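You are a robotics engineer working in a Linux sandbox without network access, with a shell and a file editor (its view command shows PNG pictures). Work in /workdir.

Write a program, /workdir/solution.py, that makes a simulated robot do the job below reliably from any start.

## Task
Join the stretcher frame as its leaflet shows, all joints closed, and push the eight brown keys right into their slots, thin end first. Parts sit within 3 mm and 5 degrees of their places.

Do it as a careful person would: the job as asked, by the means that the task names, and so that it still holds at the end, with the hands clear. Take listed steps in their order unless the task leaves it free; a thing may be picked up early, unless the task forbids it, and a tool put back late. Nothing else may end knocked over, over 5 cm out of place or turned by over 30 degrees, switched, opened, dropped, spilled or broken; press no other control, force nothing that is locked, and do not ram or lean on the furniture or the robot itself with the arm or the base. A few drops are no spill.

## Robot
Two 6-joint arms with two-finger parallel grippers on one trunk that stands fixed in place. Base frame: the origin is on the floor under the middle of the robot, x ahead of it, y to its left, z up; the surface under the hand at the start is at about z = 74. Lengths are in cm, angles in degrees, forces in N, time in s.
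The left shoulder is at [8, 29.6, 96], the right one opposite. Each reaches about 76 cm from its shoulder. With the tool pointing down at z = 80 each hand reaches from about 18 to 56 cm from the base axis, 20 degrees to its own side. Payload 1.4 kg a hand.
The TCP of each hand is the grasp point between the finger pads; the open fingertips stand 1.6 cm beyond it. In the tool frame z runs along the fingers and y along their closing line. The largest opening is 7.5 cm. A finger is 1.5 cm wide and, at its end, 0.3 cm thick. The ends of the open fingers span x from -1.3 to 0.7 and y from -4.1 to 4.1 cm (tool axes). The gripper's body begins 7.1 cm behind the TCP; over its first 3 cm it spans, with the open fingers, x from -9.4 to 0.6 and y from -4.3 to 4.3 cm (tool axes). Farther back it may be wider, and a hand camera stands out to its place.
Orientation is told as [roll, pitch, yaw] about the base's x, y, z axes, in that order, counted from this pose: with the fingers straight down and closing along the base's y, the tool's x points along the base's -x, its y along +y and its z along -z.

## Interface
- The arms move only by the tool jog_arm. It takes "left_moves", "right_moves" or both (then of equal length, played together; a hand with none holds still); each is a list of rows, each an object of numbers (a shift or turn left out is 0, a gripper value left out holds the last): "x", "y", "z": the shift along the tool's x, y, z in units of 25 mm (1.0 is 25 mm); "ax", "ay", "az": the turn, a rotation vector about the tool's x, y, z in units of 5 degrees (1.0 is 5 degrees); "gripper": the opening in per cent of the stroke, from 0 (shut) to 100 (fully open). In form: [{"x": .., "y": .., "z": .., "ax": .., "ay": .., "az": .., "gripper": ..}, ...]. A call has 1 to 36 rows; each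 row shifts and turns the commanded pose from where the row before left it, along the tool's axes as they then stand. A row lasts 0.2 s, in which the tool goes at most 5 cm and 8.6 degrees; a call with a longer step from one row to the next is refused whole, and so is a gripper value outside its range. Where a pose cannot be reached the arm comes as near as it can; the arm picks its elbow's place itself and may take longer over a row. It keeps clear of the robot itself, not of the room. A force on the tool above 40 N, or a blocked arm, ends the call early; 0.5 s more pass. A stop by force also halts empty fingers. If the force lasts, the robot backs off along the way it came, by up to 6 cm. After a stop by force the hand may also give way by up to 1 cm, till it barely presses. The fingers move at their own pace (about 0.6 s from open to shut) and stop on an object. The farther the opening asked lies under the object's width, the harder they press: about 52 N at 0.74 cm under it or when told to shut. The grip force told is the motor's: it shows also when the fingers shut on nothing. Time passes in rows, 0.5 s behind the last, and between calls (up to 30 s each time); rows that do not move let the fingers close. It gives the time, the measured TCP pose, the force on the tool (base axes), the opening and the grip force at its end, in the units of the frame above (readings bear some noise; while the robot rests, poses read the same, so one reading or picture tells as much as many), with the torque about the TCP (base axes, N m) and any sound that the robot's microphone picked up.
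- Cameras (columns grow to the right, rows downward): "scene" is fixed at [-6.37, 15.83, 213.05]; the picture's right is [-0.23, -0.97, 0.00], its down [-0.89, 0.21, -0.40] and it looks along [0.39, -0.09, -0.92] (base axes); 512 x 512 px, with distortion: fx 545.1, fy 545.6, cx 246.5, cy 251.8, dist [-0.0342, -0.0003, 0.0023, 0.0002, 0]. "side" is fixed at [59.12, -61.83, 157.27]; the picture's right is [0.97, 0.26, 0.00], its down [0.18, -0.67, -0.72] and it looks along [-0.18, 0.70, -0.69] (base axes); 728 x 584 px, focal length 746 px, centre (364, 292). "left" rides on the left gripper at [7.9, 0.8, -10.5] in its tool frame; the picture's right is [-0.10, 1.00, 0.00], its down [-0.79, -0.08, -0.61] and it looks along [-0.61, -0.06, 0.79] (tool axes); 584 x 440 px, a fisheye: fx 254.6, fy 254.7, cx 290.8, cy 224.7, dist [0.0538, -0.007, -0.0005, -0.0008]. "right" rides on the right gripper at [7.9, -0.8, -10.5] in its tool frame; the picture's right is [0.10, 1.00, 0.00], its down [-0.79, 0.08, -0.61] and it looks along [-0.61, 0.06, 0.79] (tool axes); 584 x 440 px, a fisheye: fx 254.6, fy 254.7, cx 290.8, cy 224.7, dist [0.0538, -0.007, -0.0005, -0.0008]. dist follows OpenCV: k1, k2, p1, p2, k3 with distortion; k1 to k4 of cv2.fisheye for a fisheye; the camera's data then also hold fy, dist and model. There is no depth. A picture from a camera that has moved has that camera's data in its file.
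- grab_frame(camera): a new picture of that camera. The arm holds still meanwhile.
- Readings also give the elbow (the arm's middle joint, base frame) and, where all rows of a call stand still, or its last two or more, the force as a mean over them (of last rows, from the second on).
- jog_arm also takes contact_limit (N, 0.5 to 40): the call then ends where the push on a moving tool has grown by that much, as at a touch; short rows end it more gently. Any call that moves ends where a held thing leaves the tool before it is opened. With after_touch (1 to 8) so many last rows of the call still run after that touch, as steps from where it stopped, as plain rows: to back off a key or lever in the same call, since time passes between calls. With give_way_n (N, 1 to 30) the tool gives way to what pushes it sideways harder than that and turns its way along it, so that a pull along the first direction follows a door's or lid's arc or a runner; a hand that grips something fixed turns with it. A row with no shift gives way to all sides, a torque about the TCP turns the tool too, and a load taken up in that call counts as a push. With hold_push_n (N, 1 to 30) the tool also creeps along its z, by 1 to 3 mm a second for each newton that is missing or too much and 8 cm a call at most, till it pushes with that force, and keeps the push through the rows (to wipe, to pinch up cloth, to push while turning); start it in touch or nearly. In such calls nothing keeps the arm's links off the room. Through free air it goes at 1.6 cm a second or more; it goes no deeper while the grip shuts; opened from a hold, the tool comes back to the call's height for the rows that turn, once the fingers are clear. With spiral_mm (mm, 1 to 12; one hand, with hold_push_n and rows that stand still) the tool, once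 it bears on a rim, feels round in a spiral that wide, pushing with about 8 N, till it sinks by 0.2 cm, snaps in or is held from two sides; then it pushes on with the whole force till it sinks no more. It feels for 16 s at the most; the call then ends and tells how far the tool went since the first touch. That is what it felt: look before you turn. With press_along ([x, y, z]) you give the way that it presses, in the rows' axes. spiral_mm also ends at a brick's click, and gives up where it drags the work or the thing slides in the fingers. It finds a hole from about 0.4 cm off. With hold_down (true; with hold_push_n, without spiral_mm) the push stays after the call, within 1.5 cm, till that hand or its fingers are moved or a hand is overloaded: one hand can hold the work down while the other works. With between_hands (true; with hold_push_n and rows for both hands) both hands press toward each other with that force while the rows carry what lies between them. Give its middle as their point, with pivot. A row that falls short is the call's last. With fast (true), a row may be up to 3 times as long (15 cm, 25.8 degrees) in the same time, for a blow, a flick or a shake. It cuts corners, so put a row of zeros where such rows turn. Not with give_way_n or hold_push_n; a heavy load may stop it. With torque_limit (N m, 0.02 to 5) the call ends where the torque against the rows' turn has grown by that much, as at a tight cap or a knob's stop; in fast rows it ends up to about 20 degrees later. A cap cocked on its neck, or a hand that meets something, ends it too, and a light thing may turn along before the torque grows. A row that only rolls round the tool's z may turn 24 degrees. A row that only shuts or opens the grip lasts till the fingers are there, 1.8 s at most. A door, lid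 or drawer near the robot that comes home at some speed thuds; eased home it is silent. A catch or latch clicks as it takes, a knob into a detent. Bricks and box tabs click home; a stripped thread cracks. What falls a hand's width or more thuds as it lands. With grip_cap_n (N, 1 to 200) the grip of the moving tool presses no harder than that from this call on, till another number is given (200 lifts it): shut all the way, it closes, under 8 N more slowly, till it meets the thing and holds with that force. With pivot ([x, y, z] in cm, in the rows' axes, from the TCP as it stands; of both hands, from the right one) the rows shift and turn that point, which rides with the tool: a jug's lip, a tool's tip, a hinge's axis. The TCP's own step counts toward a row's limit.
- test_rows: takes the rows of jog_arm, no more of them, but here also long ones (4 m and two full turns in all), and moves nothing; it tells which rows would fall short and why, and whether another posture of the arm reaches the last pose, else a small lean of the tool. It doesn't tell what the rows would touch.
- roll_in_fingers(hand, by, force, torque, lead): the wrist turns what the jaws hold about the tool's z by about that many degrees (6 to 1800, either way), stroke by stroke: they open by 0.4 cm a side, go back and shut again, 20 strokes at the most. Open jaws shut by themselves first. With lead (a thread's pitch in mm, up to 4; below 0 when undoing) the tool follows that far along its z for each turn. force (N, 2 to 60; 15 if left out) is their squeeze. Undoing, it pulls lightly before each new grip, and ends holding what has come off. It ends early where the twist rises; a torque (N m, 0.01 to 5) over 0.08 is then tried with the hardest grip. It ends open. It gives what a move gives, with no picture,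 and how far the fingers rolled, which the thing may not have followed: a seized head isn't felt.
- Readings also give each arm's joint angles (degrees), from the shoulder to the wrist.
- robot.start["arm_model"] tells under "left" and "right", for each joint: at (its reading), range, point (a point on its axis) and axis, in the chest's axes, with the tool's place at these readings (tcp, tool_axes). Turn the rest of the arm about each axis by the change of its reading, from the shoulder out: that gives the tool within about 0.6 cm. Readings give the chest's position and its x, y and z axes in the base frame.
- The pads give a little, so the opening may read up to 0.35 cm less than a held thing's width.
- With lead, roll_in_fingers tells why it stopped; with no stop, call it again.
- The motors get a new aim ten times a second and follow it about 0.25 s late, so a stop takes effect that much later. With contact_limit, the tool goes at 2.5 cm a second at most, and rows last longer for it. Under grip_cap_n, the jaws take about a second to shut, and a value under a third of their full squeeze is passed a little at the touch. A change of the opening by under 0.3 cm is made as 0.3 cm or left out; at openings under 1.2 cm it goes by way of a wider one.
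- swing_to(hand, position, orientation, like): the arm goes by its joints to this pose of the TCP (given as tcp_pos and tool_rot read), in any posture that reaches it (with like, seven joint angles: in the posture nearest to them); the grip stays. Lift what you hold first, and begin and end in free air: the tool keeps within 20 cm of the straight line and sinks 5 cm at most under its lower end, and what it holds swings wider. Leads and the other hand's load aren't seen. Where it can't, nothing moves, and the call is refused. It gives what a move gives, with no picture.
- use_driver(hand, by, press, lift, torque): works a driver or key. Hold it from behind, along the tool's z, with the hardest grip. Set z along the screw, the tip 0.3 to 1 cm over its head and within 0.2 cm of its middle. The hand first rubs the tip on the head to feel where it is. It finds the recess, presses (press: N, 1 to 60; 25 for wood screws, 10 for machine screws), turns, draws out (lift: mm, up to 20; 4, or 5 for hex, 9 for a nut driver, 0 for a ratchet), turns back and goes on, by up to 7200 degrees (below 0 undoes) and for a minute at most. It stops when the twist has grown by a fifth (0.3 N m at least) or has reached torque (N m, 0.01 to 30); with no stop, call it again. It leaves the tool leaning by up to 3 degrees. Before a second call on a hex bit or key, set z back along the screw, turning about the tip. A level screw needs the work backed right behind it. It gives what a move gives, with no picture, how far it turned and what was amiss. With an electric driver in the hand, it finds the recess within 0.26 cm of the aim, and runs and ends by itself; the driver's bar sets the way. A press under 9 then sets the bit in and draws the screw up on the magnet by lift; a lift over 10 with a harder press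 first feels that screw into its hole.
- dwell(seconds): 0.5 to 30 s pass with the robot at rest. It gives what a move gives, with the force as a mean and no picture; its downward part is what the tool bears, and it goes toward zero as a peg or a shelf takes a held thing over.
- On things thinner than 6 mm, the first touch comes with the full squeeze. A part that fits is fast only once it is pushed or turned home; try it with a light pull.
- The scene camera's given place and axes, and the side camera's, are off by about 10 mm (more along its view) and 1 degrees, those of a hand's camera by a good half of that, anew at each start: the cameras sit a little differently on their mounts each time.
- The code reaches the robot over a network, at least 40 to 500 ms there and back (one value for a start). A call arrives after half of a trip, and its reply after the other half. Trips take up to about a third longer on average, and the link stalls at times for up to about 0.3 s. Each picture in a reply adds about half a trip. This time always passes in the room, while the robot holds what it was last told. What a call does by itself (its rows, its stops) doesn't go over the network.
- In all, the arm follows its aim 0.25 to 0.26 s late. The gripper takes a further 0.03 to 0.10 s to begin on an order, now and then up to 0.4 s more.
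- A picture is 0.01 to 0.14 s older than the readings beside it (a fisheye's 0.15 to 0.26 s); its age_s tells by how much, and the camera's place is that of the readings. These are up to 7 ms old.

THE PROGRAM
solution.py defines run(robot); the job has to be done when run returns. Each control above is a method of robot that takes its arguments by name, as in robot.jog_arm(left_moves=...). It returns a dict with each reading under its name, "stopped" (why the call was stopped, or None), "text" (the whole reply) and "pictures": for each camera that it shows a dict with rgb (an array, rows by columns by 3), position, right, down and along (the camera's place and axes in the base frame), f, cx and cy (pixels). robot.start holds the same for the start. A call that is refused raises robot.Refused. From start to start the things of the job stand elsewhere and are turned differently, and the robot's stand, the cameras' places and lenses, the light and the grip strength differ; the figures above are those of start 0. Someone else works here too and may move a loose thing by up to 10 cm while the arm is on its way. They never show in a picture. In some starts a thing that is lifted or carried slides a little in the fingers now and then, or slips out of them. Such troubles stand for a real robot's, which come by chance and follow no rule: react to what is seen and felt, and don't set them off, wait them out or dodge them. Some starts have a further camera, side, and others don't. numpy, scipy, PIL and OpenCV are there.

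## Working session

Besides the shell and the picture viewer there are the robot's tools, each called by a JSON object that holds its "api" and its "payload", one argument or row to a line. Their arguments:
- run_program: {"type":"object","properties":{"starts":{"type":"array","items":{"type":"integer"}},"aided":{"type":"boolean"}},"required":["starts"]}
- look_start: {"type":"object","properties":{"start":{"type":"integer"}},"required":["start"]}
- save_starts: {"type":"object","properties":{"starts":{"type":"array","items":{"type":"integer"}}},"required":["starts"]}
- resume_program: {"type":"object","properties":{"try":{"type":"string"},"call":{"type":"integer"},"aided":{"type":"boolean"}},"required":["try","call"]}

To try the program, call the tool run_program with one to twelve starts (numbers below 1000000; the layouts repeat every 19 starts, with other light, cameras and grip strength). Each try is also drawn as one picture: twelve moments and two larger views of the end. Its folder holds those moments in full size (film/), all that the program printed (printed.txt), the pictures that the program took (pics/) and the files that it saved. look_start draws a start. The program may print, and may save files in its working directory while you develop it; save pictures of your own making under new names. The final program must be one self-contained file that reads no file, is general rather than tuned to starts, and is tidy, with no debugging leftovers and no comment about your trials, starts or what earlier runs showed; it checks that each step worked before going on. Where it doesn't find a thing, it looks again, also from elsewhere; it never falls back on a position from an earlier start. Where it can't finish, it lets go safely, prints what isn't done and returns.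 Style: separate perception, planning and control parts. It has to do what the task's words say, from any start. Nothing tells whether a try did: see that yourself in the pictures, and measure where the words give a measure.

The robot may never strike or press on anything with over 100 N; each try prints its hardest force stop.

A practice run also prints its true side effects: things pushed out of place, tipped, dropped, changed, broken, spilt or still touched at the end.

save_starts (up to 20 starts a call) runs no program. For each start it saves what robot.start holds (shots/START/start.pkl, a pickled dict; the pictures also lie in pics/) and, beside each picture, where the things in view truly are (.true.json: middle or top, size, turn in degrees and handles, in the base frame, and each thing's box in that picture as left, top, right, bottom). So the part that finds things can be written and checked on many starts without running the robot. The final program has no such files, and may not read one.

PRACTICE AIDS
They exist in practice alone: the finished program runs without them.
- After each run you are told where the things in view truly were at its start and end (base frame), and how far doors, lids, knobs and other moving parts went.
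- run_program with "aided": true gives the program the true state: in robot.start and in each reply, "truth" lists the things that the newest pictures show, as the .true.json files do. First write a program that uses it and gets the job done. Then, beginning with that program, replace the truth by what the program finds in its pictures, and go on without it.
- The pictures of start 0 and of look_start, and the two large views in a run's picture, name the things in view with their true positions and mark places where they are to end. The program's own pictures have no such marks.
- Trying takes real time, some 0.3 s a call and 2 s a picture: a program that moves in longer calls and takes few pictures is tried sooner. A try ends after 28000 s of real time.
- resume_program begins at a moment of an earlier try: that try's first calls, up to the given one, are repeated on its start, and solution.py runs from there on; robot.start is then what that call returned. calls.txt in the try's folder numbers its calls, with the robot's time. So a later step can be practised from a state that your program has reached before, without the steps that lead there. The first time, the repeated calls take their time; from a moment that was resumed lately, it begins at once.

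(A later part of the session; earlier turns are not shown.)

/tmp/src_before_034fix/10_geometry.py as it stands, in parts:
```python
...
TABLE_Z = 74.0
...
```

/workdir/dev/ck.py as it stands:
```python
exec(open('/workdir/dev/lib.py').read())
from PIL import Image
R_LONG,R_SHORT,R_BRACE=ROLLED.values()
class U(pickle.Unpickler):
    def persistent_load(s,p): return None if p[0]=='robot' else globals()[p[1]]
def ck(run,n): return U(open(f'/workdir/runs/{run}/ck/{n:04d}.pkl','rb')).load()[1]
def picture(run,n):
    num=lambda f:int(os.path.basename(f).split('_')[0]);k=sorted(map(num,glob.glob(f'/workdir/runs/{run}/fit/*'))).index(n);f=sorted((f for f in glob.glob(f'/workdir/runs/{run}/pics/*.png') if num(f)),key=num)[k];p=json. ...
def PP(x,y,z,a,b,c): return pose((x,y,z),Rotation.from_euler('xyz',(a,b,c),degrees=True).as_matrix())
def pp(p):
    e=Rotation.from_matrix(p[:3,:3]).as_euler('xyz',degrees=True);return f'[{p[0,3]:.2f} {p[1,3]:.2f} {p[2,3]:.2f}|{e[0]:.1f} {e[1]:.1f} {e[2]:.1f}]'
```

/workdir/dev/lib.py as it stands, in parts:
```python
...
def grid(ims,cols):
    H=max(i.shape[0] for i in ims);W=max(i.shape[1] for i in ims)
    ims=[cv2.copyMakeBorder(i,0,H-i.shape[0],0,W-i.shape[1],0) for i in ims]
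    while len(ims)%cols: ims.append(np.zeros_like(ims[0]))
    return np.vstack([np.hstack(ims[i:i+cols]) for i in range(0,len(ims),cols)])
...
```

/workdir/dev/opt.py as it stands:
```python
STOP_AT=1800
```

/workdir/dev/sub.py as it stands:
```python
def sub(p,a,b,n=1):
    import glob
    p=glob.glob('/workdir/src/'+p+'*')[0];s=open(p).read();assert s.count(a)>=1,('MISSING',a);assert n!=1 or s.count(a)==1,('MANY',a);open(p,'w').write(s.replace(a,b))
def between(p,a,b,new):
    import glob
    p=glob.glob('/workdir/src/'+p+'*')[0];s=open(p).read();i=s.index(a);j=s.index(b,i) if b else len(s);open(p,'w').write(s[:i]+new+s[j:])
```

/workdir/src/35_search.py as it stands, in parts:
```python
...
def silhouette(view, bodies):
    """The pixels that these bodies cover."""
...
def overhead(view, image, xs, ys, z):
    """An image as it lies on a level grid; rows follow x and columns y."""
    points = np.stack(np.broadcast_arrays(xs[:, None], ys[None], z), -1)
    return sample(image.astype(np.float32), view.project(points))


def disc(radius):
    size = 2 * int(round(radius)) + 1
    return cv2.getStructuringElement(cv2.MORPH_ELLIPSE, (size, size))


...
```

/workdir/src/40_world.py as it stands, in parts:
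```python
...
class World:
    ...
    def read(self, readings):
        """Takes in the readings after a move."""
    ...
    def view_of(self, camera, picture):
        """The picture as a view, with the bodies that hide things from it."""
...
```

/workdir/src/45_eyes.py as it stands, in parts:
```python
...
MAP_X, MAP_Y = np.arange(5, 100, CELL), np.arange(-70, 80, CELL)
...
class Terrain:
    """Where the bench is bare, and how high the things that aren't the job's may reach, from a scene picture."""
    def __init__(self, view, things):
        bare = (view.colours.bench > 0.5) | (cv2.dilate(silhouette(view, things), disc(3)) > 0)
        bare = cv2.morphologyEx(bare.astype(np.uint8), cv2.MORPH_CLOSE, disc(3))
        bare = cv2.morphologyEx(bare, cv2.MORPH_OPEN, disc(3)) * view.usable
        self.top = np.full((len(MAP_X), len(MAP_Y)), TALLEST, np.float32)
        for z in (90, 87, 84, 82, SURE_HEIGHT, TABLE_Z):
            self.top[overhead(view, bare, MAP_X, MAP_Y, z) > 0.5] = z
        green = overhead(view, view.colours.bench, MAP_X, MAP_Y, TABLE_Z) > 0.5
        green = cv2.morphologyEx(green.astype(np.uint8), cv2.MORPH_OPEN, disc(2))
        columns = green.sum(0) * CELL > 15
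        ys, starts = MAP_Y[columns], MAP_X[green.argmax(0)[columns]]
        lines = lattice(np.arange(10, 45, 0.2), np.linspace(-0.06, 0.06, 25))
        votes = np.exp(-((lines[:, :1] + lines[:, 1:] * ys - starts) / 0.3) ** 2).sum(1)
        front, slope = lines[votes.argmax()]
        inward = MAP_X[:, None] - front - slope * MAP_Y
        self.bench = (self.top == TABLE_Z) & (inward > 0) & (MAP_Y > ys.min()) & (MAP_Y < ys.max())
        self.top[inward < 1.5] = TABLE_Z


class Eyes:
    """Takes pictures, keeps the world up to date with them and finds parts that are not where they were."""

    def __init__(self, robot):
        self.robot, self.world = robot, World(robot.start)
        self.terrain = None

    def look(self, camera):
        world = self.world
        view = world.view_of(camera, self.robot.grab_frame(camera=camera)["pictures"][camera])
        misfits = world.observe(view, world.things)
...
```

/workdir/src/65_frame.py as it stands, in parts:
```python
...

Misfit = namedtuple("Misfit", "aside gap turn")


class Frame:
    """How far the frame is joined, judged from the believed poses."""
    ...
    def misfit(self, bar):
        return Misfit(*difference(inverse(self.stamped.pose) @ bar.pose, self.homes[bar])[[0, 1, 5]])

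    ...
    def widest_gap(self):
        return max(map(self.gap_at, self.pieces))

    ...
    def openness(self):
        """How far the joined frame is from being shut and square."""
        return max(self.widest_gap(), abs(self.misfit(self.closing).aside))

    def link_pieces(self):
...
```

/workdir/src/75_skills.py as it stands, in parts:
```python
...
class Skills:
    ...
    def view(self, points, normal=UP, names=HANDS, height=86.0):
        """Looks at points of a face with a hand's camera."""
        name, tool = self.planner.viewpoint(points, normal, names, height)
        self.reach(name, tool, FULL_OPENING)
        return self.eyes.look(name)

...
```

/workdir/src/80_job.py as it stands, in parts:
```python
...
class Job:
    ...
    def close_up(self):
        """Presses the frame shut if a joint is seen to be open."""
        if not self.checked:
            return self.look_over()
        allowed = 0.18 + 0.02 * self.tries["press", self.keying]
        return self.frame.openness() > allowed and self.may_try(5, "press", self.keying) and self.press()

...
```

View /workdir/pics/m.png

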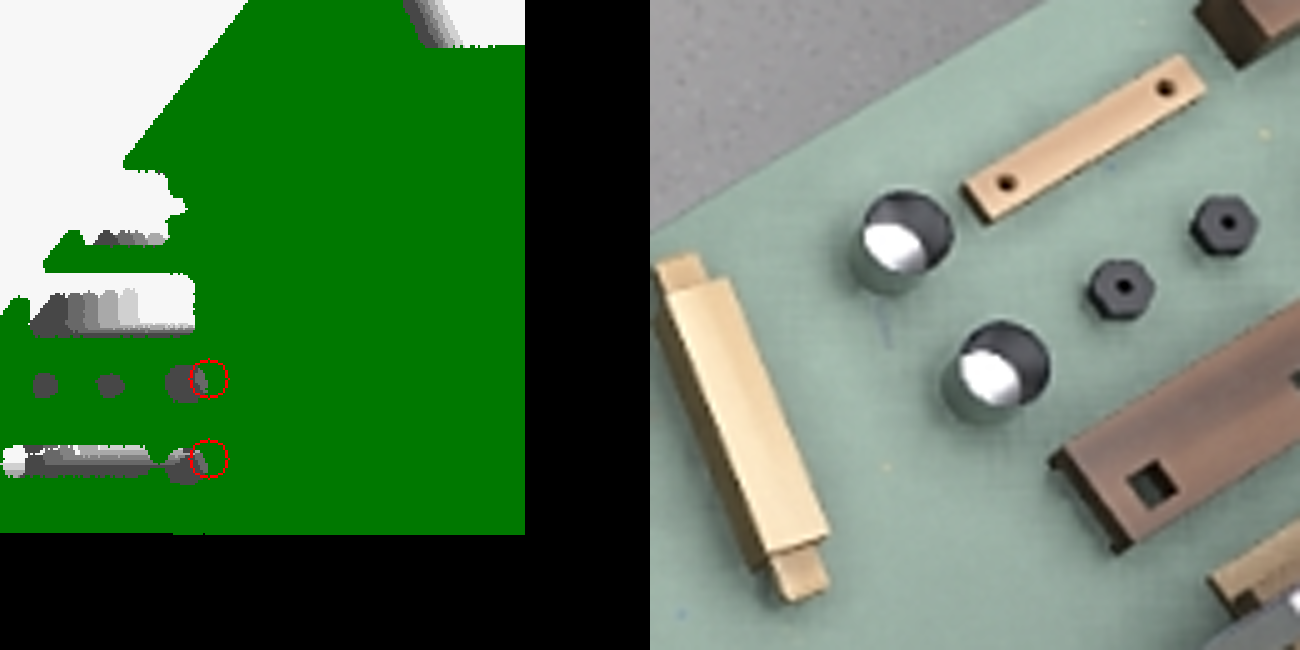

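```bash
cd /workdir && cat > /tmp/e5.py <<'EOF'
exec(open('/workdir/dev/sub.py').read())
sub('45','''        bare = (view.colours.bench > 0.5) | (cv2.dilate(silhouette(view, things), disc(3)) > 0)
        bare = cv2.morphologyEx(bare.astype(np.uint8), cv2.MORPH_CLOSE, disc(3))
        bare = cv2.morphologyEx(bare, cv2.MORPH_OPEN, disc(3)) * view.usable
        self.top''','''        bare = self.bare_pixels(view, things)
        self.top''')
sub('45','''        self.top[inward < 1.5] = TABLE_Z
''','''        self.top[inward < 1.5] = TABLE_Z

    @staticmethod
    def bare_pixels(view, things):
        """The pixels that show the bench or a known part. A shiny thing's wall mirrors the bench, but dimly."""
        bench, light = view.colours.bench, view.rgb[..., 1]
        known = cv2.dilate(silhouette(view, things), disc(3)) > 0
        bare = cv2.morphologyEx(((bench > 0.5) | known).astype(np.uint8), cv2.MORPH_CLOSE, disc(3))
        dim = light * cv2.GaussianBlur(bench, (0, 0), 15) < 0.85 * cv2.GaussianBlur(bench * light, (0, 0), 15)
        bare[dim & ~known & (cv2.erode(bare, disc(7)) == 0)] = 0
        bare = cv2.morphologyEx(bare, cv2.MORPH_CLOSE, disc(2))
        return cv2.morphologyEx(bare, cv2.MORPH_OPEN, disc(3)) * view.usable
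''')
EOF
python3 /tmp/e5.py; cat > /tmp/t.py <<'EOF'
exec(open('/workdir/dev/ck.py').read())
ims=[]
for run in ['035_start%d'%k for k in (44,38,39,40,41,42,43,45,46,47,48,49)]:
    cks={int(os.path.basename(f)[:4]) for f in glob.glob(f'runs/{run}/ck/*')}
    n=[k for k in sorted(int(os.path.basename(f).split('_')[0]) for f in glob.glob(f'runs/{run}/fit/*scene*')) if k in cks][1]
    J=ck(run,n);W=J.world;W.joined=[];p,_=picture(run,n);v=W.view_of('scene',p);old=J.eyes.terrain;new=Terrain(v,W.things)
    im=overhead(v,p['rgb'][...,::-1].astype(np.float32),MAP_X,MAP_Y,TABLE_Z).astype(np.uint8)
    im[old.bench&~new.bench]=(0,0,255);im[~old.bench&new.bench]=(255,0,0)
    ims.append(np.ascontiguousarray(im[50:330,80:590][::-1,::-1]));print(run,n,old.bench.sum(),new.bench.sum())
cv2.imwrite('pics/m.png',grid(ims,3))
EOF
python3 /tmp/t.py
```

```text
035_start44 35 81420 80145
035_start38 24 91278 89219
035_start39 40 91483 89858
035_start40 26 89954 87249
035_start41 27 102027 100147
035_start42 30 90810 89359
035_start43 30 106240 103971
035_start45 7 74529 73194
035_start46 26 90178 88123
035_start47 36 95000 92699
035_start48 7 82018 79126
035_start49 28 79768 78513
```

View /workdir/pics/m.png

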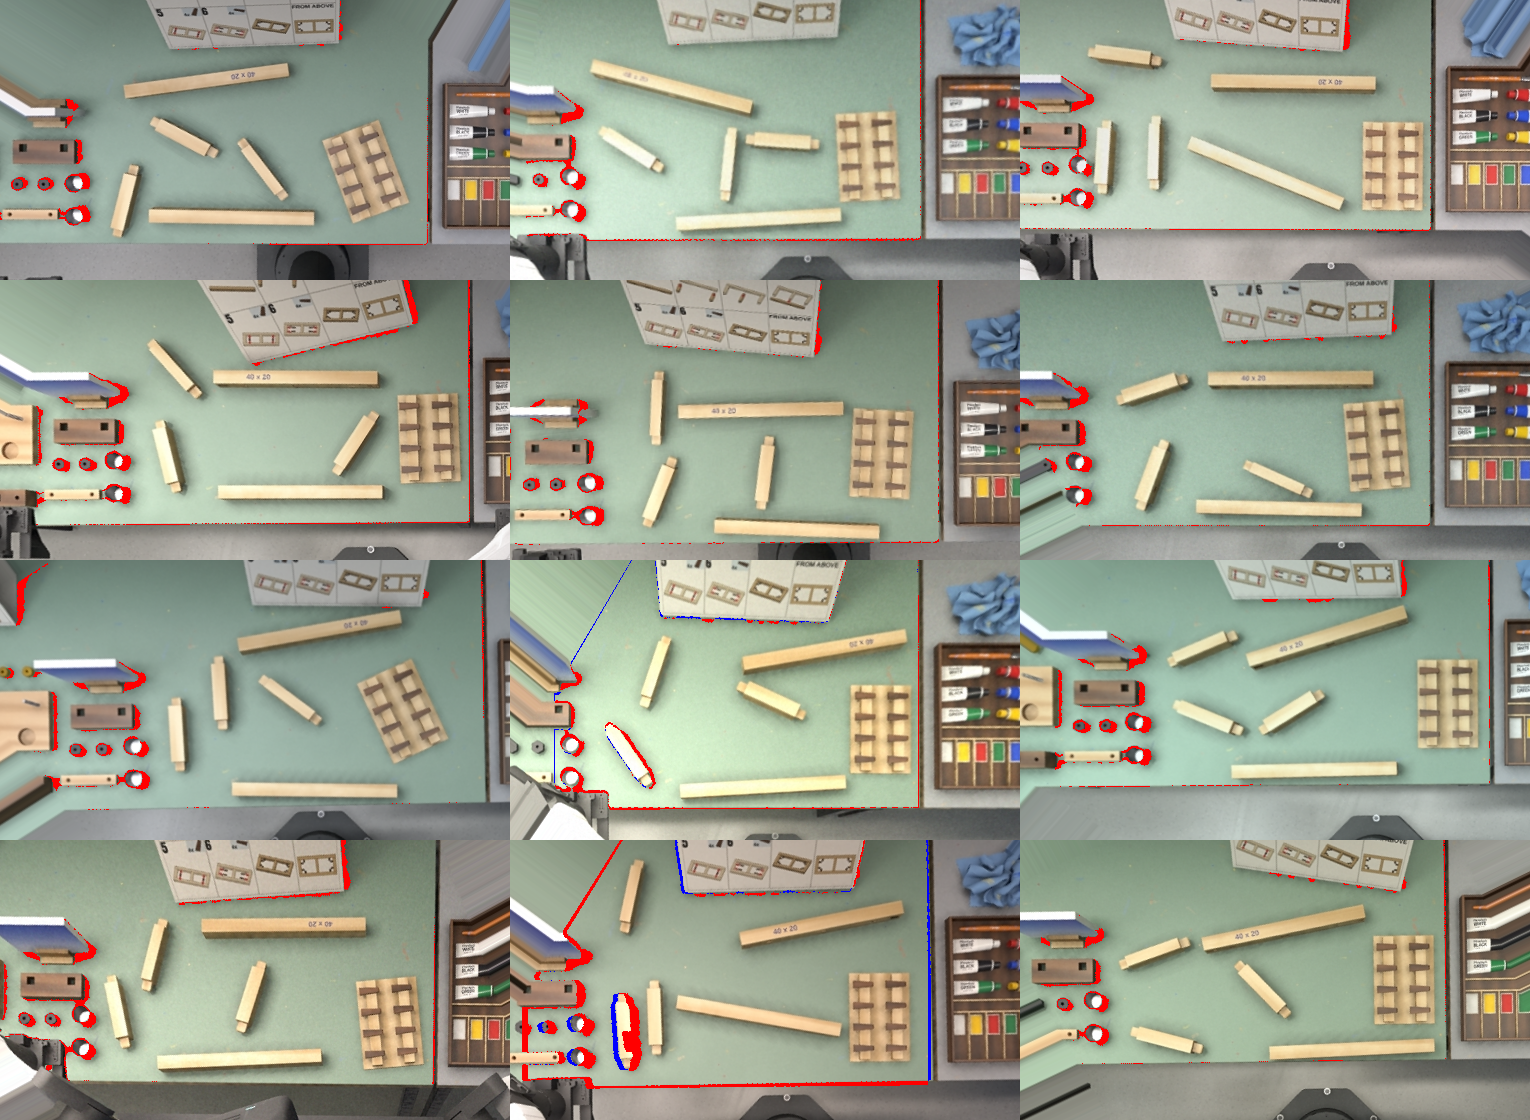

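```bash
cd /workdir && cat > /tmp/e6.py <<'EOF'
exec(open('/workdir/dev/sub.py').read())
sub('65','''        return max(self.widest_gap(), abs(self.misfit(self.closing).aside))
''','''        return np.hypot(max(self.widest_gap() - SEAM, 0), self.misfit(self.closing).aside)
''')
sub('65','''
Misfit =''','''SEAM = 0.05                         # the bars' bevels make a shut joint look open by this much

Misfit =''')
sub('80','allowed = 0.18 + 0.02 * self','allowed = 0.15 + 0.02 * self')
EOF
python3 /tmp/e6.py; head -8 src/65_frame.py; grep -n -i "bevel" src/*.py | head; cat > /tmp/t.py <<'EOF'
exec(open('/workdir/dev/ck.py').read())
for run,n,i in (('035_start47',471,4),('035_start39',1143,5)):
    J=ck(run,n);W=J.world;W.joined=J.world.joined or W.longs+W.pieces;p,cam=picture(run,n)
    class R:
        def grab_frame(s,camera): return {'pictures':{camera:p}}
    J.eyes.robot=R();print(W.all[i] in W.joined);v=J.eyes.look(cam);t=W.all[i];print(t.lost,t.matched,t.shown,Frame(W).misfit(t))
EOF
python3 /tmp/t.py
```

```text
ENTERED = TENON_LENGTH - 0.3        # a joint that is open less than this has its tenon in its mortise
SEAM = 0.05                         # the bars' bevels make a shut joint look open by this much

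Misfit = namedtuple("Misfit", "aside gap turn")


class Frame:
    """How far the frame is joined, judged from the believed poses."""
src/20_shapes.py:13:KEY_HALF, KEY_THICK, KEY_HEAD, KEY_TIP, KEY_BEVEL = 2.49, 0.5, 1.82, 1.14, 0.14
src/20_shapes.py:102:    return Shape([(taper([(-KEY_HALF, KEY_HEAD, KEY_THICK), (KEY_HALF - KEY_BEVEL, KEY_TIP, KEY_THICK),
src/20_shapes.py:103:                          (KEY_HALF, KEY_TIP - 2.4 * KEY_BEVEL, KEY_THICK - 2 * KEY_BEVEL)]), BROWN)], 0.1)
src/65_frame.py:2:SEAM = 0.05                         # the bars' bevels make a shut joint look open by this much
True
False 106 109 Misfit(aside=np.float64(-0.10294522030524789), gap=np.float64(0.12391404761580382), turn=np.float64(0.2470086846841369))
True
False 101 120 Misfit(aside=np.float64(-0.07288404164882323), gap=np.float64(0.20638788330113833), turn=np.float64(0.3263014001284363))
```

```bash
cd /workdir && sed -i "s/# the bars' bevels make a shut joint look open by this much/# a joint that looks open by no more than this is shut/" src/65_frame.py && ./build.sh dev/harness.py dev/opt.py && python3 -c "import ast;ast.parse(open('solution.py').read())" && cd dev && timeout 200 python3 fake.py 3 7 | cut -c1-150; cd ..; rm -rf runs/032_start* runs/034_start{0,1,9,16}
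```

```text
Traceback (most recent call last):
  File "/workdir/dev/fake.py", line 91, in <module>
    for a in sys.argv[1:]: go(int(a)+19,len(sys.argv)==2)
                           ~~^^^^^^^^^^^^^^^^^^^^^^^^^^^^
  File "/workdir/dev/fake.py", line 88, in go
    t=time.time();J.run()
                  ~~~~~^^
  File "solution", line 2896, in run
  File "solution", line 2896, in <genexpr>
  File "solution", line 3002, in join
  File "solution", line 3128, in bring
  File "/workdir/dev/fake.py", line 52, in g
    return o(*a,**k)
  File "solution", line 2411, in take
AttributeError: 'Thing' object has no attribute 'tumbled'
```

{"api": "run_program", "payload": {
  "starts": [50,51,52,53,54,55,56,57,58,59,60,61],
  "aided": true
}}

```text
start 50: the program ran to its end; ended at 1451 s after 901 calls; force stops 0; side effects: none; picture: runs/036_start50/film.png
truly, at the start (base frame, cm): stamped stretcher bar middle [55.9, 17.9, 75.7], turned -94.0 degrees; long stretcher bar middle [27.6, 24.7, 75.7], turned 90.0 degrees; short stretcher bar middle [40.8, 21.0, 75.7], turned -65.0 degrees; short stretcher bar middle [49.5, 51.7, 75.7], turned 121.0 degrees; cross brace middle [40.7, 37.6, 75.7], turned 101.0 degrees; canvas key middle [40.6, -10.8, 75.9], turned 180.0 degrees; canvas key middle [40.6, -18.8, 75.9], turned 180.0 degrees; canvas key middle [45.8, -10.9, 75.9], turned 180.0 degrees; canvas key middle [45.8, -18.9, 75.9], turned 180.0 degrees; canvas key middle [51.0, -10.9, 75.9], turned 180.0 degrees; canvas key middle [51.0, -18.9, 75.9], turned 180.0 degrees; canvas key middle [56.2, -10.9, 75.9], turned 180.0 degrees; canvas key middle [56.2, -18.9, 75.9], turned 180.0 degrees; paint box middle [43.8, -42.0, 75.3], turned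 -90.0 degrees; yellow small tube middle [44.4, -48.6, 75.4], turned 90.0 degrees; green small tube middle [44.4, -35.4, 75.4], turned -90.0 degrees
truly, at the end (base frame, cm): stamped stretcher bar middle [45.8, 16.4, 75.7], turned -88.0 degrees; long stretcher bar middle [29.0, 15.7, 75.7], turned 92.0 degrees; short stretcher bar middle [36.7, 34.4, 75.7], turned -88.0 degrees; short stretcher bar middle [38.1, -2.3, 75.7], turned 92.0 degrees; cross brace middle [37.4, 16.0, 75.7], turned 92.0 degrees; canvas key middle [43.6, 29.5, 75.7], turned -87.0 degrees; canvas key middle [41.2, -0.5, 75.7], turned -178.0 degrees; canvas key middle [44.6, 3.2, 75.7], turned -87.0 degrees; canvas key middle [34.8, -0.8, 75.7], turned -178.0 degrees; canvas key middle [31.2, 2.6, 75.7], turned 92.0 degrees; canvas key middle [33.6, 32.5, 75.7], turned 4.0 degrees; canvas key middle [30.2, 29.0, 75.7], turned 92.0 degrees; canvas key middle [39.9, 32.8, 75.7], turned 2.0 degrees; dipper cup middle [29.0, 61.5, 75.7], turned 90.0 degrees; dipper cup middle [37.0, 61.5, 75.7], turned 90.0 degrees; head rail middle [29.0, 73.5, 74.6], turned -90.0 degrees

start 51: the program ran to its end; ended at 1791 s after 973 calls; force stops 0; side effects: none; picture: runs/036_start51/film.png
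truly, at the start (base frame, cm): stamped stretcher bar middle [67.3, -15.2, 75.7], turned 90.0 degrees; long stretcher bar middle [35.2, -0.3, 75.7], turned 90.0 degrees; short stretcher bar middle [50.1, 33.5, 75.7], turned -10.0 degrees; short stretcher bar middle [45.3, -0.6, 75.7], turned 30.0 degrees; cross brace middle [63.2, 32.3, 75.7], turned 8.0 degrees; canvas key middle [44.4, -23.0, 75.9], turned 176.0 degrees; canvas key middle [43.9, -31.0, 75.9], turned 176.0 degrees; canvas key middle [49.6, -23.4, 75.9], turned 176.0 degrees; canvas key middle [49.1, -31.4, 75.9], turned 176.0 degrees; canvas key middle [54.8, -23.8, 75.9], turned 176.0 degrees; canvas key middle [54.2, -31.8, 75.9], turned 176.0 degrees; canvas key middle [60.0, -24.1, 75.9], turned 176.0 degrees; canvas key middle [59.4, -32.1, 75.9], turned 176.0 degrees; dipper cup middle [39.0, 46.5, 75.7], turned 90.0 degrees; dipper cup middle [47.0, 46.5, 75.7], turned 90.0 degrees; key rest middle [51.9, -28.0, 74.8], turned -94.0 degrees
truly, at the end (base frame, cm): stamped stretcher bar middle [58.4, 3.3, 75.7], turned -90.0 degrees; long stretcher bar middle [41.5, 3.3, 75.7], turned 90.0 degrees; short stretcher bar middle [49.9, 21.7, 75.7], turned -90.0 degrees; short stretcher bar middle [50.0, -15.1, 75.7], turned 90.0 degrees; cross brace middle [50.0, 3.3, 75.7], turned 90.0 degrees; canvas key middle [43.2, -9.9, 75.7], turned 91.0 degrees; canvas key middle [46.8, -13.4, 75.7], turned 179.0 degrees; canvas key middle [56.6, 16.4, 75.7], turned -90.0 degrees; canvas key middle [53.2, -13.4, 75.7], turned -179.0 degrees; canvas key middle [56.7, -9.9, 75.7], turned -89.0 degrees; canvas key middle [46.7, 20.0, 75.7], turned 1.0 degrees; canvas key middle [43.2, 16.5, 75.7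], turned 90.0 degrees; canvas key middle [53.1, 20.0, 75.7], turned 0.0 degrees; dipper cup middle [39.0, 46.5, 75.7], turned 90.0 degrees; head rail middle [39.0, 58.5, 74.6], turned -90.0 degrees; star knob middle [46.5, 55.0, 74.7], turned 90.0 degrees

start 52: the program ran to its end; ended at 1723 s after 888 calls; force stops 0; side effects: none; picture: runs/036_start52/film.png
truly, at the start (base frame, cm): stamped stretcher bar middle [62.6, 10.1, 75.7], turned -92.0 degrees; long stretcher bar middle [31.0, 9.9, 75.7], turned 92.0 degrees; short stretcher bar middle [47.4, -0.1, 75.7], turned 63.0 degrees; short stretcher bar middle [45.4, 30.0, 75.7], turned 121.0 degrees; cross brace middle [48.4, 19.1, 75.7], turned -100.0 degrees; canvas key middle [39.8, -18.7, 75.9], turned -174.0 degrees; canvas key middle [40.7, -26.7, 75.9], turned -174.0 degrees; canvas key middle [45.0, -18.2, 75.9], turned -174.0 degrees; canvas key middle [45.9, -26.1, 75.9], turned -174.0 degrees; canvas key middle [50.2, -17.6, 75.9], turned -174.0 degrees; canvas key middle [51.1, -25.5, 75.9], turned -174.0 degrees; canvas key middle [55.3, -17.0, 75.9], turned -174.0 degrees; canvas key middle [56.2, -24.9, 75.9], turned -174.0 degrees; key rest middle [48.1, -22.3, 74.8], turned -84.0 degrees; green small tube middle [49.4, -45.4, 75.4], turned -90.0 degrees; black small tube middle [54.6, -45.4, 75.4], turned -90.0 degrees
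truly, at the end (base frame, cm): stamped stretcher bar middle [50.5, 9.9, 75.7], turned -88.0 degrees; long stretcher bar middle [33.6, 9.2, 75.7], turned 92.0 degrees; short stretcher bar middle [42.8, -8.8, 75.7], turned 92.0 degrees; short stretcher bar middle [41.4, 27.9, 75.7], turned -88.0 degrees; cross brace middle [42.1, 9.6, 75.7], turned -87.0 degrees; canvas key middle [35.9, -4.0, 75.7], turned 92.0 degrees; canvas key middle [39.5, -7.3, 75.7], turned -178.0 degrees; canvas key middle [49.3, -3.4, 75.7], turned -88.0 degrees; canvas key middle [45.9, -7.0, 75.7], turned -178.0 degrees; canvas key middle [48.3, 23.0, 75.7], turned -89.0 degrees; canvas key middle [38.2, 26.1, 75.7], turned 3.0 degrees; canvas key middle [34.8, 22.4, 75.7], turned 92.0 degrees; canvas key middle [44.6, 26.4, 75.7], turned 2.0 degrees; dipper cup middle [34.0, 51.5, 75.7], turned 90.0 degrees; head rail middle [34.0, 63.5, 74.6], turned -90.0 degrees; dipper cup middle [42.0, 51.5, 75.7], turned 90.0 degrees

start 53: the program ran to its end; ended at 1766 s after 993 calls; force stops 0; side effects: none; picture: runs/036_start53/film.png
truly, at the start (base frame, cm): stamped stretcher bar middle [64.7, 14.9, 75.7], turned -91.0 degrees; long stretcher bar middle [59.1, 28.1, 75.7], turned 92.0 degrees; short stretcher bar middle [38.5, 28.9, 75.7], turned -16.0 degrees; short stretcher bar middle [48.5, 27.8, 75.7], turned 166.0 degrees; cross brace middle [72.9, 24.7, 75.7], turned -177.0 degrees; canvas key middle [38.5, -9.6, 75.9], turned -177.0 degrees; canvas key middle [38.9, -17.6, 75.9], turned -177.0 degrees; canvas key middle [43.7, -9.3, 75.9], turned -177.0 degrees; canvas key middle [44.1, -17.3, 75.9], turned -177.0 degrees; canvas key middle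 [48.9, -9.0, 75.9], turned -177.0 degrees; canvas key middle [49.3, -17.0, 75.9], turned -177.0 degrees; canvas key middle [54.1, -8.8, 75.9], turned -177.0 degrees; canvas key middle [54.5, -16.8, 75.9], turned -177.0 degrees; dipper cup middle [39.0, 61.5, 75.7], turned 90.0 degrees; paint box middle [53.8, -42.0, 75.3], turned -90.0 degrees; yellow small tube middle [54.4, -48.6, 75.4], turned 90.0 degrees
truly, at the end (base frame, cm): stamped stretcher bar middle [56.2, 28.0, 75.7], turned -89.0 degrees; long stretcher bar middle [39.3, 27.7, 75.7], turned 91.0 degrees; short stretcher bar middle [47.4, 46.3, 75.7], turned -89.0 degrees; short stretcher bar middle [48.3, 9.5, 75.7], turned 91.0 degrees; cross brace middle [47.8, 27.9, 75.7], turned -89.0 degrees; canvas key middle [40.8, 41.0, 75.7], turned 92.0 degrees; canvas key middle [50.6, 44.7, 75.7], turned 1.0 degrees; canvas key middle [41.4, 14.6, 75.7], turned 91.0 degrees; canvas key middle [44.2, 44.5, 75.7], turned 3.0 degrees; canvas key middle [54.8, 14.8, 75.7], turned -89.0 degrees; canvas key middle [45.0, 11.2, 75.7], turned 180.0 degrees; canvas key middle [54.2, 41.2, 75.7], turned -88.0 degrees; canvas key middle [51.4, 11.3, 75.7], turned -178.0 degrees; dipper cup middle [39.0, 61.5, 75.7], turned 90.0 degrees; dipper cup middle [47.0, 61.5, 75.7], turned 90.0 degrees; head rail middle [39.0, 73.5, 74.6], turned -90.0 degrees

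start 54: the program ran to its end; ended at 1827 s after 935 calls; force stops 0; side effects: none; picture: runs/036_start54/film.png
truly, at the start (base frame, cm): stamped stretcher bar middle [70.5, -4.1, 75.7], turned -92.0 degrees; long stretcher bar middle [43.0, -5.2, 75.7], turned -93.0 degrees; short stretcher bar middle [56.1, 21.3, 75.7], turned -161.0 degrees; short stretcher bar middle [54.5, -11.9, 75.7], turned -24.0 degrees; cross brace middle [71.7, 24.3, 75.7], turned -109.0 degrees; canvas key middle [43.4, -30.9, 75.9], turned 178.0 degrees; canvas key middle [43.2, -38.9, 75.9], turned 178.0 degrees; canvas key middle [48.6, -31.0, 75.9], turned 178.0 degrees; canvas key middle [48.4, -39.0, 75.9], turned 178.0 degrees; canvas key middle [53.8, -31.2, 75.9], turned 178.0 degrees; canvas key middle [53.6, -39.2, 75.9], turned 178.0 degrees; canvas key middle [59.0, -31.4, 75.9], turned 178.0 degrees; canvas key middle [58.8, -39.4, 75.9], turned 178.0 degrees; key rest middle [51.1, -35.5, 74.8], turned -92.0 degrees; green small tube middle [54.4, -55.4, 75.4], turned -90.0 degrees
truly, at the end (base frame, cm): stamped stretcher bar middle [55.8, -1.7, 75.7], turned -90.0 degrees; long stretcher bar middle [38.9, -1.8, 75.7], turned 90.0 degrees; short stretcher bar middle [47.3, 16.7, 75.7], turned -90.0 degrees; short stretcher bar middle [47.5, -20.1, 75.7], turned 90.0 degrees; cross brace middle [47.4, -1.7, 75.7], turned -90.0 degrees; canvas key middle [40.7, -14.9, 75.7], turned 90.0 degrees; canvas key middle [44.3, -18.4, 75.7], turned 179.0 degrees; canvas key middle [54.0, 11.5, 75.7], turned -90.0 degrees; canvas key middle [50.7, -18.4, 75.7], turned -179.0 degrees; canvas key middle [54.2, -14.9, 75.7], turned -90.0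 degrees; canvas key middle [44.1, 14.9, 75.7], turned 2.0 degrees; canvas key middle [40.6, 11.5, 75.7], turned 90.0 degrees; canvas key middle [50.5, 15.0, 75.7], turned 0.0 degrees; head rail middle [39.0, 53.5, 74.6], turned -90.0 degrees; dipper cup middle [39.0, 41.5, 75.7], turned 90.0 degrees; star knob middle [46.5, 50.0, 74.7], turned 90.0 degrees

start 55: the program ran to its end; ended at 1472 s after 929 calls; force stops 0; side effects: none; picture: runs/036_start55/film.png
truly, at the start (base frame, cm): stamped stretcher bar middle [62.4, 5.3, 75.7], turned -87.0 degrees; long stretcher bar middle [35.7, 7.6, 75.7], turned 83.0 degrees; short stretcher bar middle [40.5, 31.5, 75.7], turned -90.0 degrees; short stretcher bar middle [43.4, 41.1, 75.7], turned 92.0 degrees; cross brace middle [50.8, 18.9, 75.7], turned -159.0 degrees; canvas key middle [38.0, -20.4, 75.9], turned -173.0 degrees; canvas key middle [39.0, -28.3, 75.9], turned -173.0 degrees; canvas key middle [43.1, -19.8, 75.9], turned -173.0 degrees; canvas key middle [44.1, -27.7, 75.9], turned -173.0 degrees; canvas key middle [48.3, -19.1, 75.9], turned -173.0 degrees; canvas key middle [49.3, -27.1, 75.9], turned -173.0 degrees; canvas key middle [53.5, -18.5, 75.9], turned -173.0 degrees; canvas key middle [54.4, -26.4, 75.9], turned -173.0 degrees; key rest middle [46.3, -23.8, 74.8], turned -83.0 degrees; dipper cup middle [34.0, 51.5, 75.7], turned 90.0 degrees; dipper cup middle [42.0, 51.5, 75.7], turned 90.0 degrees
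truly, at the end (base frame, cm): stamped stretcher bar middle [50.8, 9.0, 75.7], turned -88.0 degrees; long stretcher bar middle [33.9, 8.4, 75.7], turned 92.0 degrees; short stretcher bar middle [41.6, 27.1, 75.7], turned -88.0 degrees; short stretcher bar middle [43.1, -9.7, 75.7], turned 92.0 degrees; cross brace middle [42.3, 8.7, 75.7], turned -88.0 degrees; canvas key middle [35.2, 21.6, 75.7], turned 92.0 degrees; canvas key middle [38.5, 25.2, 75.7], turned 3.0 degrees; canvas key middle [36.2, -4.7, 75.7], turned 92.0 degrees; canvas key middle [39.8, -8.1, 75.7], turned -178.0 degrees; canvas key middle [49.6, -4.2, 75.7], turned -88.0 degrees; canvas key middle [46.2, -7.8, 75.7], turned -178.0 degrees; canvas key middle [48.6, 22.2, 75.7], turned -88.0 degrees; canvas key middle [44.8, 25.5, 75.7], turned 3.0 degrees; dipper cup middle [34.0, 51.5, 75.7], turned 90.0 degrees; head rail middle [34.0, 63.5, 74.6], turned -90.0 degrees; dipper cup middle [42.0, 51.5, 75.7], turned 90.0 degrees

start 56: the program ran to its end; ended at 1463 s after 908 calls; force stops 0; side effects: none; picture: runs/036_start56/film.png
truly, at the start (base frame, cm): stamped stretcher bar middle [63.5, -4.3, 75.7], turned -92.0 degrees; long stretcher bar middle [35.0, -2.9, 75.7], turned 90.0 degrees; short stretcher bar middle [49.5, 15.1, 75.7], turned -83.0 degrees; short stretcher bar middle [56.2, 28.8, 75.7], turned 161.0 degrees; cross brace middle [52.3, -0.8, 75.7], turned -39.0 degrees; canvas key middle [41.3, -29.8, 75.9], turned 178.0 degrees; canvas key middle [41.0, -37.8, 75.9], turned 178.0 degrees; canvas key middle [46.5, -30.0, 75.9], turned 178.0 degrees; canvas key middle [46.2, -38.0, 75.9], turned 178.0 degrees; canvas key middle [51.7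, -30.1, 75.9], turned 178.0 degrees; canvas key middle [51.4, -38.1, 75.9], turned 178.0 degrees; canvas key middle [56.9, -30.3, 75.9], turned 178.0 degrees; canvas key middle [56.6, -38.3, 75.9], turned 178.0 degrees; key rest middle [48.9, -34.5, 74.8], turned -92.0 degrees; green small tube middle [54.4, -55.4, 75.4], turned -90.0 degrees; black small tube middle [59.6, -55.4, 75.4], turned -90.0 degrees
truly, at the end (base frame, cm): stamped stretcher bar middle [57.7, 1.0, 75.7], turned -89.0 degrees; long stretcher bar middle [40.8, 0.9, 75.7], turned 91.0 degrees; short stretcher bar middle [49.0, 19.4, 75.7], turned -90.0 degrees; short stretcher bar middle [49.5, -17.4, 75.7], turned 90.0 degrees; cross brace middle [49.3, 1.0, 75.7], turned -90.0 degrees; canvas key middle [42.7, -12.3, 75.7], turned 91.0 degrees; canvas key middle [45.9, 17.7, 75.7], turned 2.0 degrees; canvas key middle [42.3, 14.1, 75.7], turned 91.0 degrees; canvas key middle [46.3, -15.7, 75.7], turned 179.0 degrees; canvas key middle [55.8, 14.2, 75.7], turned -89.0 degrees; canvas key middle [52.7, -15.7, 75.7], turned -179.0 degrees; canvas key middle [56.1, -12.2, 75.7], turned -89.0 degrees; canvas key middle [52.3, 17.7, 75.7], turned 0.0 degrees; head rail middle [39.0, 53.5, 74.6], turned -90.0 degrees; dipper cup middle [39.0, 41.5, 75.7], turned 90.0 degrees; star knob middle [46.5, 50.0, 74.7], turned 90.0 degrees

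start 57: the program ran to its end; ended at 1791 s after 1148 calls; force stops 0; side effects: none; picture: runs/036_start57/film.png
truly, at the start (base frame, cm): stamped stretcher bar middle [63.6, 36.6, 75.7], turned -105.0 degrees; long stretcher bar middle [31.4, 15.6, 75.7], turned 93.0 degrees; short stretcher bar middle [50.4, 9.7, 75.7], turned 176.0 degrees; short stretcher bar middle [48.7, 46.9, 75.7], turned -33.0 degrees; cross brace middle [45.0, 23.0, 75.7], turned 84.0 degrees; canvas key middle [39.1, -7.5, 75.9], turned -177.0 degrees; canvas key middle [39.5, -15.5, 75.9], turned -177.0 degrees; canvas key middle [44.3, -7.2, 75.9], turned -177.0 degrees; canvas key middle [44.7, -15.2, 75.9], turned -177.0 degrees; canvas key middle [49.5, -7.0, 75.9], turned -177.0 degrees; canvas key middle [49.9, -14.9, 75.9], turned -177.0 degrees; canvas key middle [54.6, -6.7, 75.9], turned -177.0 degrees; canvas key middle [55.0, -14.7, 75.9], turned -177.0 degrees; paint box middle [48.8, -42.0, 75.3], turned -90.0 degrees; green small tube middle [49.4, -35.4, 75.4], turned -90.0 degrees; yellow small tube middle [49.4, -48.6, 75.4], turned 90.0 degrees
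truly, at the end (base frame, cm): stamped stretcher bar middle [50.6, 26.0, 75.7], turned -92.0 degrees; long stretcher bar middle [33.7, 26.5, 75.7], turned 88.0 degrees; short stretcher bar middle [41.6, 7.9, 75.7], turned 88.0 degrees; short stretcher bar middle [42.6, 44.7, 75.7], turned -92.0 degrees; cross brace middle [42.1, 26.3, 75.7], turned 88.0 degrees; canvas key middle [35.1, 13.3, 75.7], turned 88.0 degrees; canvas key middle [38.5, 9.7, 75.7], turned 177.0 degrees; canvas key middle [48.4, 12.8, 75.7], turned -92.0 degrees; canvas key middle [44.9, 9.5, 75.7], turned 179.0 degrees; canvas key middle [49.2, 39.2, 75.7], turned -92.0 degrees; canvas key middle [39.4, 43.1, 75.7], turned -2.0 degrees; canvas key middle [35.8, 39.7, 75.7], turned 89.0 degrees; canvas key middle [45.8, 42.9, 75.7], turned -2.0 degrees; dipper cup middle [34.0, 61.5, 75.7], turned 90.0 degrees; dipper cup middle [42.0, 61.5, 75.7], turned 90.0 degrees; head rail middle [34.0, 73.5, 74.6], turned -90.0 degrees

start 58: the program ran to its end; ended at 2046 s after 1050 calls; force stops 0; side effects: none; picture: runs/036_start58/film.png
truly, at the start (base frame, cm): stamped stretcher bar middle [67.3, 9.3, 75.7], turned 89.0 degrees; long stretcher bar middle [45.0, 16.0, 75.7], turned 68.0 degrees; short stretcher bar middle [73.8, 50.9, 75.7], turned -7.0 degrees; short stretcher bar middle [49.1, 55.6, 75.7], turned 87.0 degrees; cross brace middle [50.2, 43.2, 75.7], turned 89.0 degrees; canvas key middle [39.6, -10.9, 75.9], turned 180.0 degrees; canvas key middle [39.6, -18.9, 75.9], turned 180.0 degrees; canvas key middle [44.8, -10.9, 75.9], turned 180.0 degrees; canvas key middle [44.8, -18.9, 75.9], turned 180.0 degrees; canvas key middle [50.0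, -10.9, 75.9], turned 180.0 degrees; canvas key middle [50.0, -18.9, 75.9], turned 180.0 degrees; canvas key middle [55.2, -10.9, 75.9], turned 180.0 degrees; canvas key middle [55.2, -18.9, 75.9], turned 180.0 degrees; paint box middle [53.8, -42.0, 75.3], turned -90.0 degrees; yellow small tube middle [54.4, -48.5, 75.4], turned 90.0 degrees; green small tube middle [54.4, -35.4, 75.4], turned -90.0 degrees
truly, at the end (base frame, cm): stamped stretcher bar middle [55.9, 27.2, 75.7], turned -88.0 degrees; long stretcher bar middle [39.0, 26.5, 75.7], turned 92.0 degrees; short stretcher bar middle [46.8, 45.2, 75.7], turned -88.0 degrees; short stretcher bar middle [48.1, 8.4, 75.7], turned 92.0 degrees; cross brace middle [47.5, 26.8, 75.7], turned 92.0 degrees; canvas key middle [40.3, 39.7, 75.7], turned 92.0 degrees; canvas key middle [43.7, 43.3, 75.7], turned 4.0 degrees; canvas key middle [41.2, 13.4, 75.7], turned 92.0 degrees; canvas key middle [44.9, 10.0, 75.7], turned -179.0 degrees; canvas key middle [53.7, 40.3, 75.7], turned -90.0 degrees; canvas key middle [51.2, 10.3, 75.7], turned -177.0 degrees; canvas key middle [54.7, 13.9, 75.7], turned -88.0 degrees; canvas key middle [50.0, 43.7, 75.7], turned 2.0 degrees; dipper cup middle [39.0, 61.5, 75.7], turned 90.0 degrees; head rail middle [39.0, 73.5, 74.6], turned -90.0 degrees; dipper cup middle [47.0, 61.5, 75.7], turned 90.0 degrees

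start 59: the program ran to its end; ended at 1804 s after 869 calls; force stops 0; side effects: none; picture: runs/036_start59/film.png
truly, at the start (base frame, cm): stamped stretcher bar middle [61.9, 2.1, 75.7], turned -91.0 degrees; long stretcher bar middle [34.0, 1.1, 75.7], turned 90.0 degrees; short stretcher bar middle [48.1, -5.4, 75.7], turned 64.0 degrees; short stretcher bar middle [43.1, 34.0, 75.7], turned 103.0 degrees; cross brace middle [64.7, 32.3, 75.7], turned 132.0 degrees; canvas key middle [39.5, -25.9, 75.9], turned -178.0 degrees; canvas key middle [39.7, -33.9, 75.9], turned -178.0 degrees; canvas key middle [44.7, -25.7, 75.9], turned -178.0 degrees; canvas key middle [44.9, -33.7, 75.9], turned -178.0 degrees; canvas key middle [49.9, -25.6, 75.9], turned -178.0 degrees; canvas key middle [50.1, -33.5, 75.9], turned -178.0 degrees; canvas key middle [55.1, -25.4, 75.9], turned -178.0 degrees; canvas key middle [55.3, -33.4, 75.9], turned -178.0 degrees; green small tube middle [49.4, -50.4, 75.4], turned -90.0 degrees; paint box middle [48.8, -57.0, 75.3], turned -90.0 degrees; yellow small tube middle [49.4, -63.6, 75.4], turned 90.0 degrees
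truly, at the end (base frame, cm): stamped stretcher bar middle [51.5, 2.5, 75.7], turned -88.0 degrees; long stretcher bar middle [34.6, 2.0, 75.7], turned 92.0 degrees; short stretcher bar middle [43.6, -16.1, 75.7], turned 92.0 degrees; short stretcher bar middle [42.4, 20.7, 75.7], turned -88.0 degrees; cross brace middle [43.0, 2.3, 75.7], turned 92.0 degrees; canvas key middle [36.7, -11.1, 75.7], turned 92.0 degrees; canvas key middle [40.4, -14.5, 75.7], turned -179.0 degrees; canvas key middle [50.2, -10.8, 75.7], turned -88.0 degrees; canvas key middle [39.3, 18.8, 75.7], turned 3.0 degrees; canvas key middle [49.4, 15.6, 75.7], turned -88.0 degrees; canvas key middle [46.7, -14.3, 75.7], turned -178.0 degrees; canvas key middle [35.9, 15.3, 75.7], turned 92.0 degrees; canvas key middle [45.7, 19.1, 75.7], turned 2.0 degrees; dipper cup middle [34.0, 46.5, 75.7], turned 90.0 degrees; head rail middle [34.0, 58.5, 74.6], turned -90.0 degrees; star knob middle [41.5, 55.0, 74.7], turned 90.0 degrees

start 60: the program ran to its end; ended at 1722 s after 980 calls; force stops 0; side effects: none; picture: runs/036_start60/film.png
truly, at the start (base frame, cm): stamped stretcher bar middle [54.6, 14.2, 75.7], turned -89.0 degrees; long stretcher bar middle [25.6, 5.6, 75.7], turned 88.0 degrees; short stretcher bar middle [39.2, 13.3, 75.7], turned 83.0 degrees; short stretcher bar middle [34.6, 39.1, 75.7], turned -111.0 degrees; cross brace middle [55.2, 39.6, 75.7], turned -93.0 degrees; canvas key middle [36.1, -10.6, 75.9], turned 177.0 degrees; canvas key middle [35.7, -18.6, 75.9], turned 177.0 degrees; canvas key middle [41.3, -10.9, 75.9], turned 177.0 degrees; canvas key middle [40.9, -18.9, 75.9], turned 177.0 degrees; canvas key middle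 [46.5, -11.2, 75.9], turned 177.0 degrees; canvas key middle [46.1, -19.2, 75.9], turned 177.0 degrees; canvas key middle [51.7, -11.5, 75.9], turned 177.0 degrees; canvas key middle [51.3, -19.5, 75.9], turned 177.0 degrees; green small tube middle [44.4, -40.4, 75.4], turned -90.0 degrees; paint box middle [43.8, -47.0, 75.3], turned -90.0 degrees; yellow small tube middle [44.4, -53.6, 75.4], turned 90.0 degrees
truly, at the end (base frame, cm): stamped stretcher bar middle [46.1, 16.5, 75.7], turned -88.0 degrees; long stretcher bar middle [29.3, 15.8, 75.7], turned 92.0 degrees; short stretcher bar middle [38.4, -2.2, 75.7], turned 92.0 degrees; short stretcher bar middle [36.9, 34.6, 75.7], turned -88.0 degrees; cross brace middle [37.7, 16.2, 75.7], turned -88.0 degrees; canvas key middle [31.7, 2.8, 75.7], turned 92.0 degrees; canvas key middle [35.2, -0.6, 75.7], turned -178.0 degrees; canvas key middle [43.9, 29.6, 75.7], turned -88.0 degrees; canvas key middle [41.6, -0.4, 75.7], turned -178.0 degrees; canvas key middle [45.0, 3.2, 75.7], turned -86.0 degrees; canvas key middle [33.8, 32.7, 75.7], turned 4.0 degrees; canvas key middle [30.5, 29.1, 75.7], turned 92.0 degrees; canvas key middle [40.2, 33.0, 75.7], turned 2.0 degrees; dipper cup middle [29.0, 56.5, 75.7], turned 90.0 degrees; dipper cup middle [37.0, 56.5, 75.7], turned 90.0 degrees; head rail middle [29.0, 68.5, 74.6], turned -90.0 degrees

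start 61: the program ran to its end; ended at 1758 s after 953 calls; force stops 0; side effects: none; picture: runs/036_start61/film.png
truly, at the start (base frame, cm): stamped stretcher bar middle [62.2, 9.4, 75.7], turned -90.0 degrees; long stretcher bar middle [30.7, 12.2, 75.7], turned 89.0 degrees; short stretcher bar middle [38.9, 43.3, 75.7], turned -110.0 degrees; short stretcher bar middle [59.9, 43.5, 75.7], turned 18.0 degrees; cross brace middle [45.5, 16.6, 75.7], turned -25.0 degrees; canvas key middle [38.3, -7.8, 75.9], turned -175.0 degrees; canvas key middle [39.0, -15.8, 75.9], turned -175.0 degrees; canvas key middle [43.5, -7.4, 75.9], turned -175.0 degrees; canvas key middle [44.1, -15.4, 75.9], turned -175.0 degrees; canvas key middle [48.7, -7.0, 75.9], turned -175.0 degrees; canvas key middle [49.3, -15.0, 75.9], turned -175.0 degrees; canvas key middle [53.9, -6.6, 75.9], turned -175.0 degrees; canvas key middle [54.5, -14.6, 75.9], turned -175.0 degrees; paint box middle [48.8, -42.0, 75.3], turned -90.0 degrees; yellow small tube middle [49.4, -48.6, 75.4], turned 90.0 degrees; green small tube middle [49.4, -35.4, 75.4], turned -90.0 degrees
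truly, at the end (base frame, cm): stamped stretcher bar middle [50.5, 23.0, 75.7], turned -87.0 degrees; long stretcher bar middle [33.7, 22.1, 75.7], turned 93.0 degrees; short stretcher bar middle [41.0, 40.9, 75.7], turned -87.0 degrees; short stretcher bar middle [43.1, 4.1, 75.7], turned 93.0 degrees; cross brace middle [42.1, 22.5, 75.7], turned 93.0 degrees; canvas key middle [36.1, 9.0, 75.7], turned 93.0 degrees; canvas key middle [38.0, 38.9, 75.7], turned 6.0 degrees; canvas key middle [34.7, 35.3, 75.7], turned 93.0 degrees; canvas key middle [39.8, 5.7, 75.7], turned -178.0 degrees; canvas key middle [48.0, 36.0, 75.7], turned -87.0 degrees; canvas key middle [46.2, 6.0, 75.7], turned -176.0 degrees; canvas key middle [49.4, 9.7, 75.7], turned -86.0 degrees; canvas key middle [44.3, 39.4, 75.7], turned 3.0 degrees; dipper cup middle [34.0, 61.5, 75.7], turned 90.0 degrees; dipper cup middle [42.0, 61.5, 75.7], turned 90.0 degrees; head rail middle [34.0, 73.5, 74.6], turned -90.0 degrees
```

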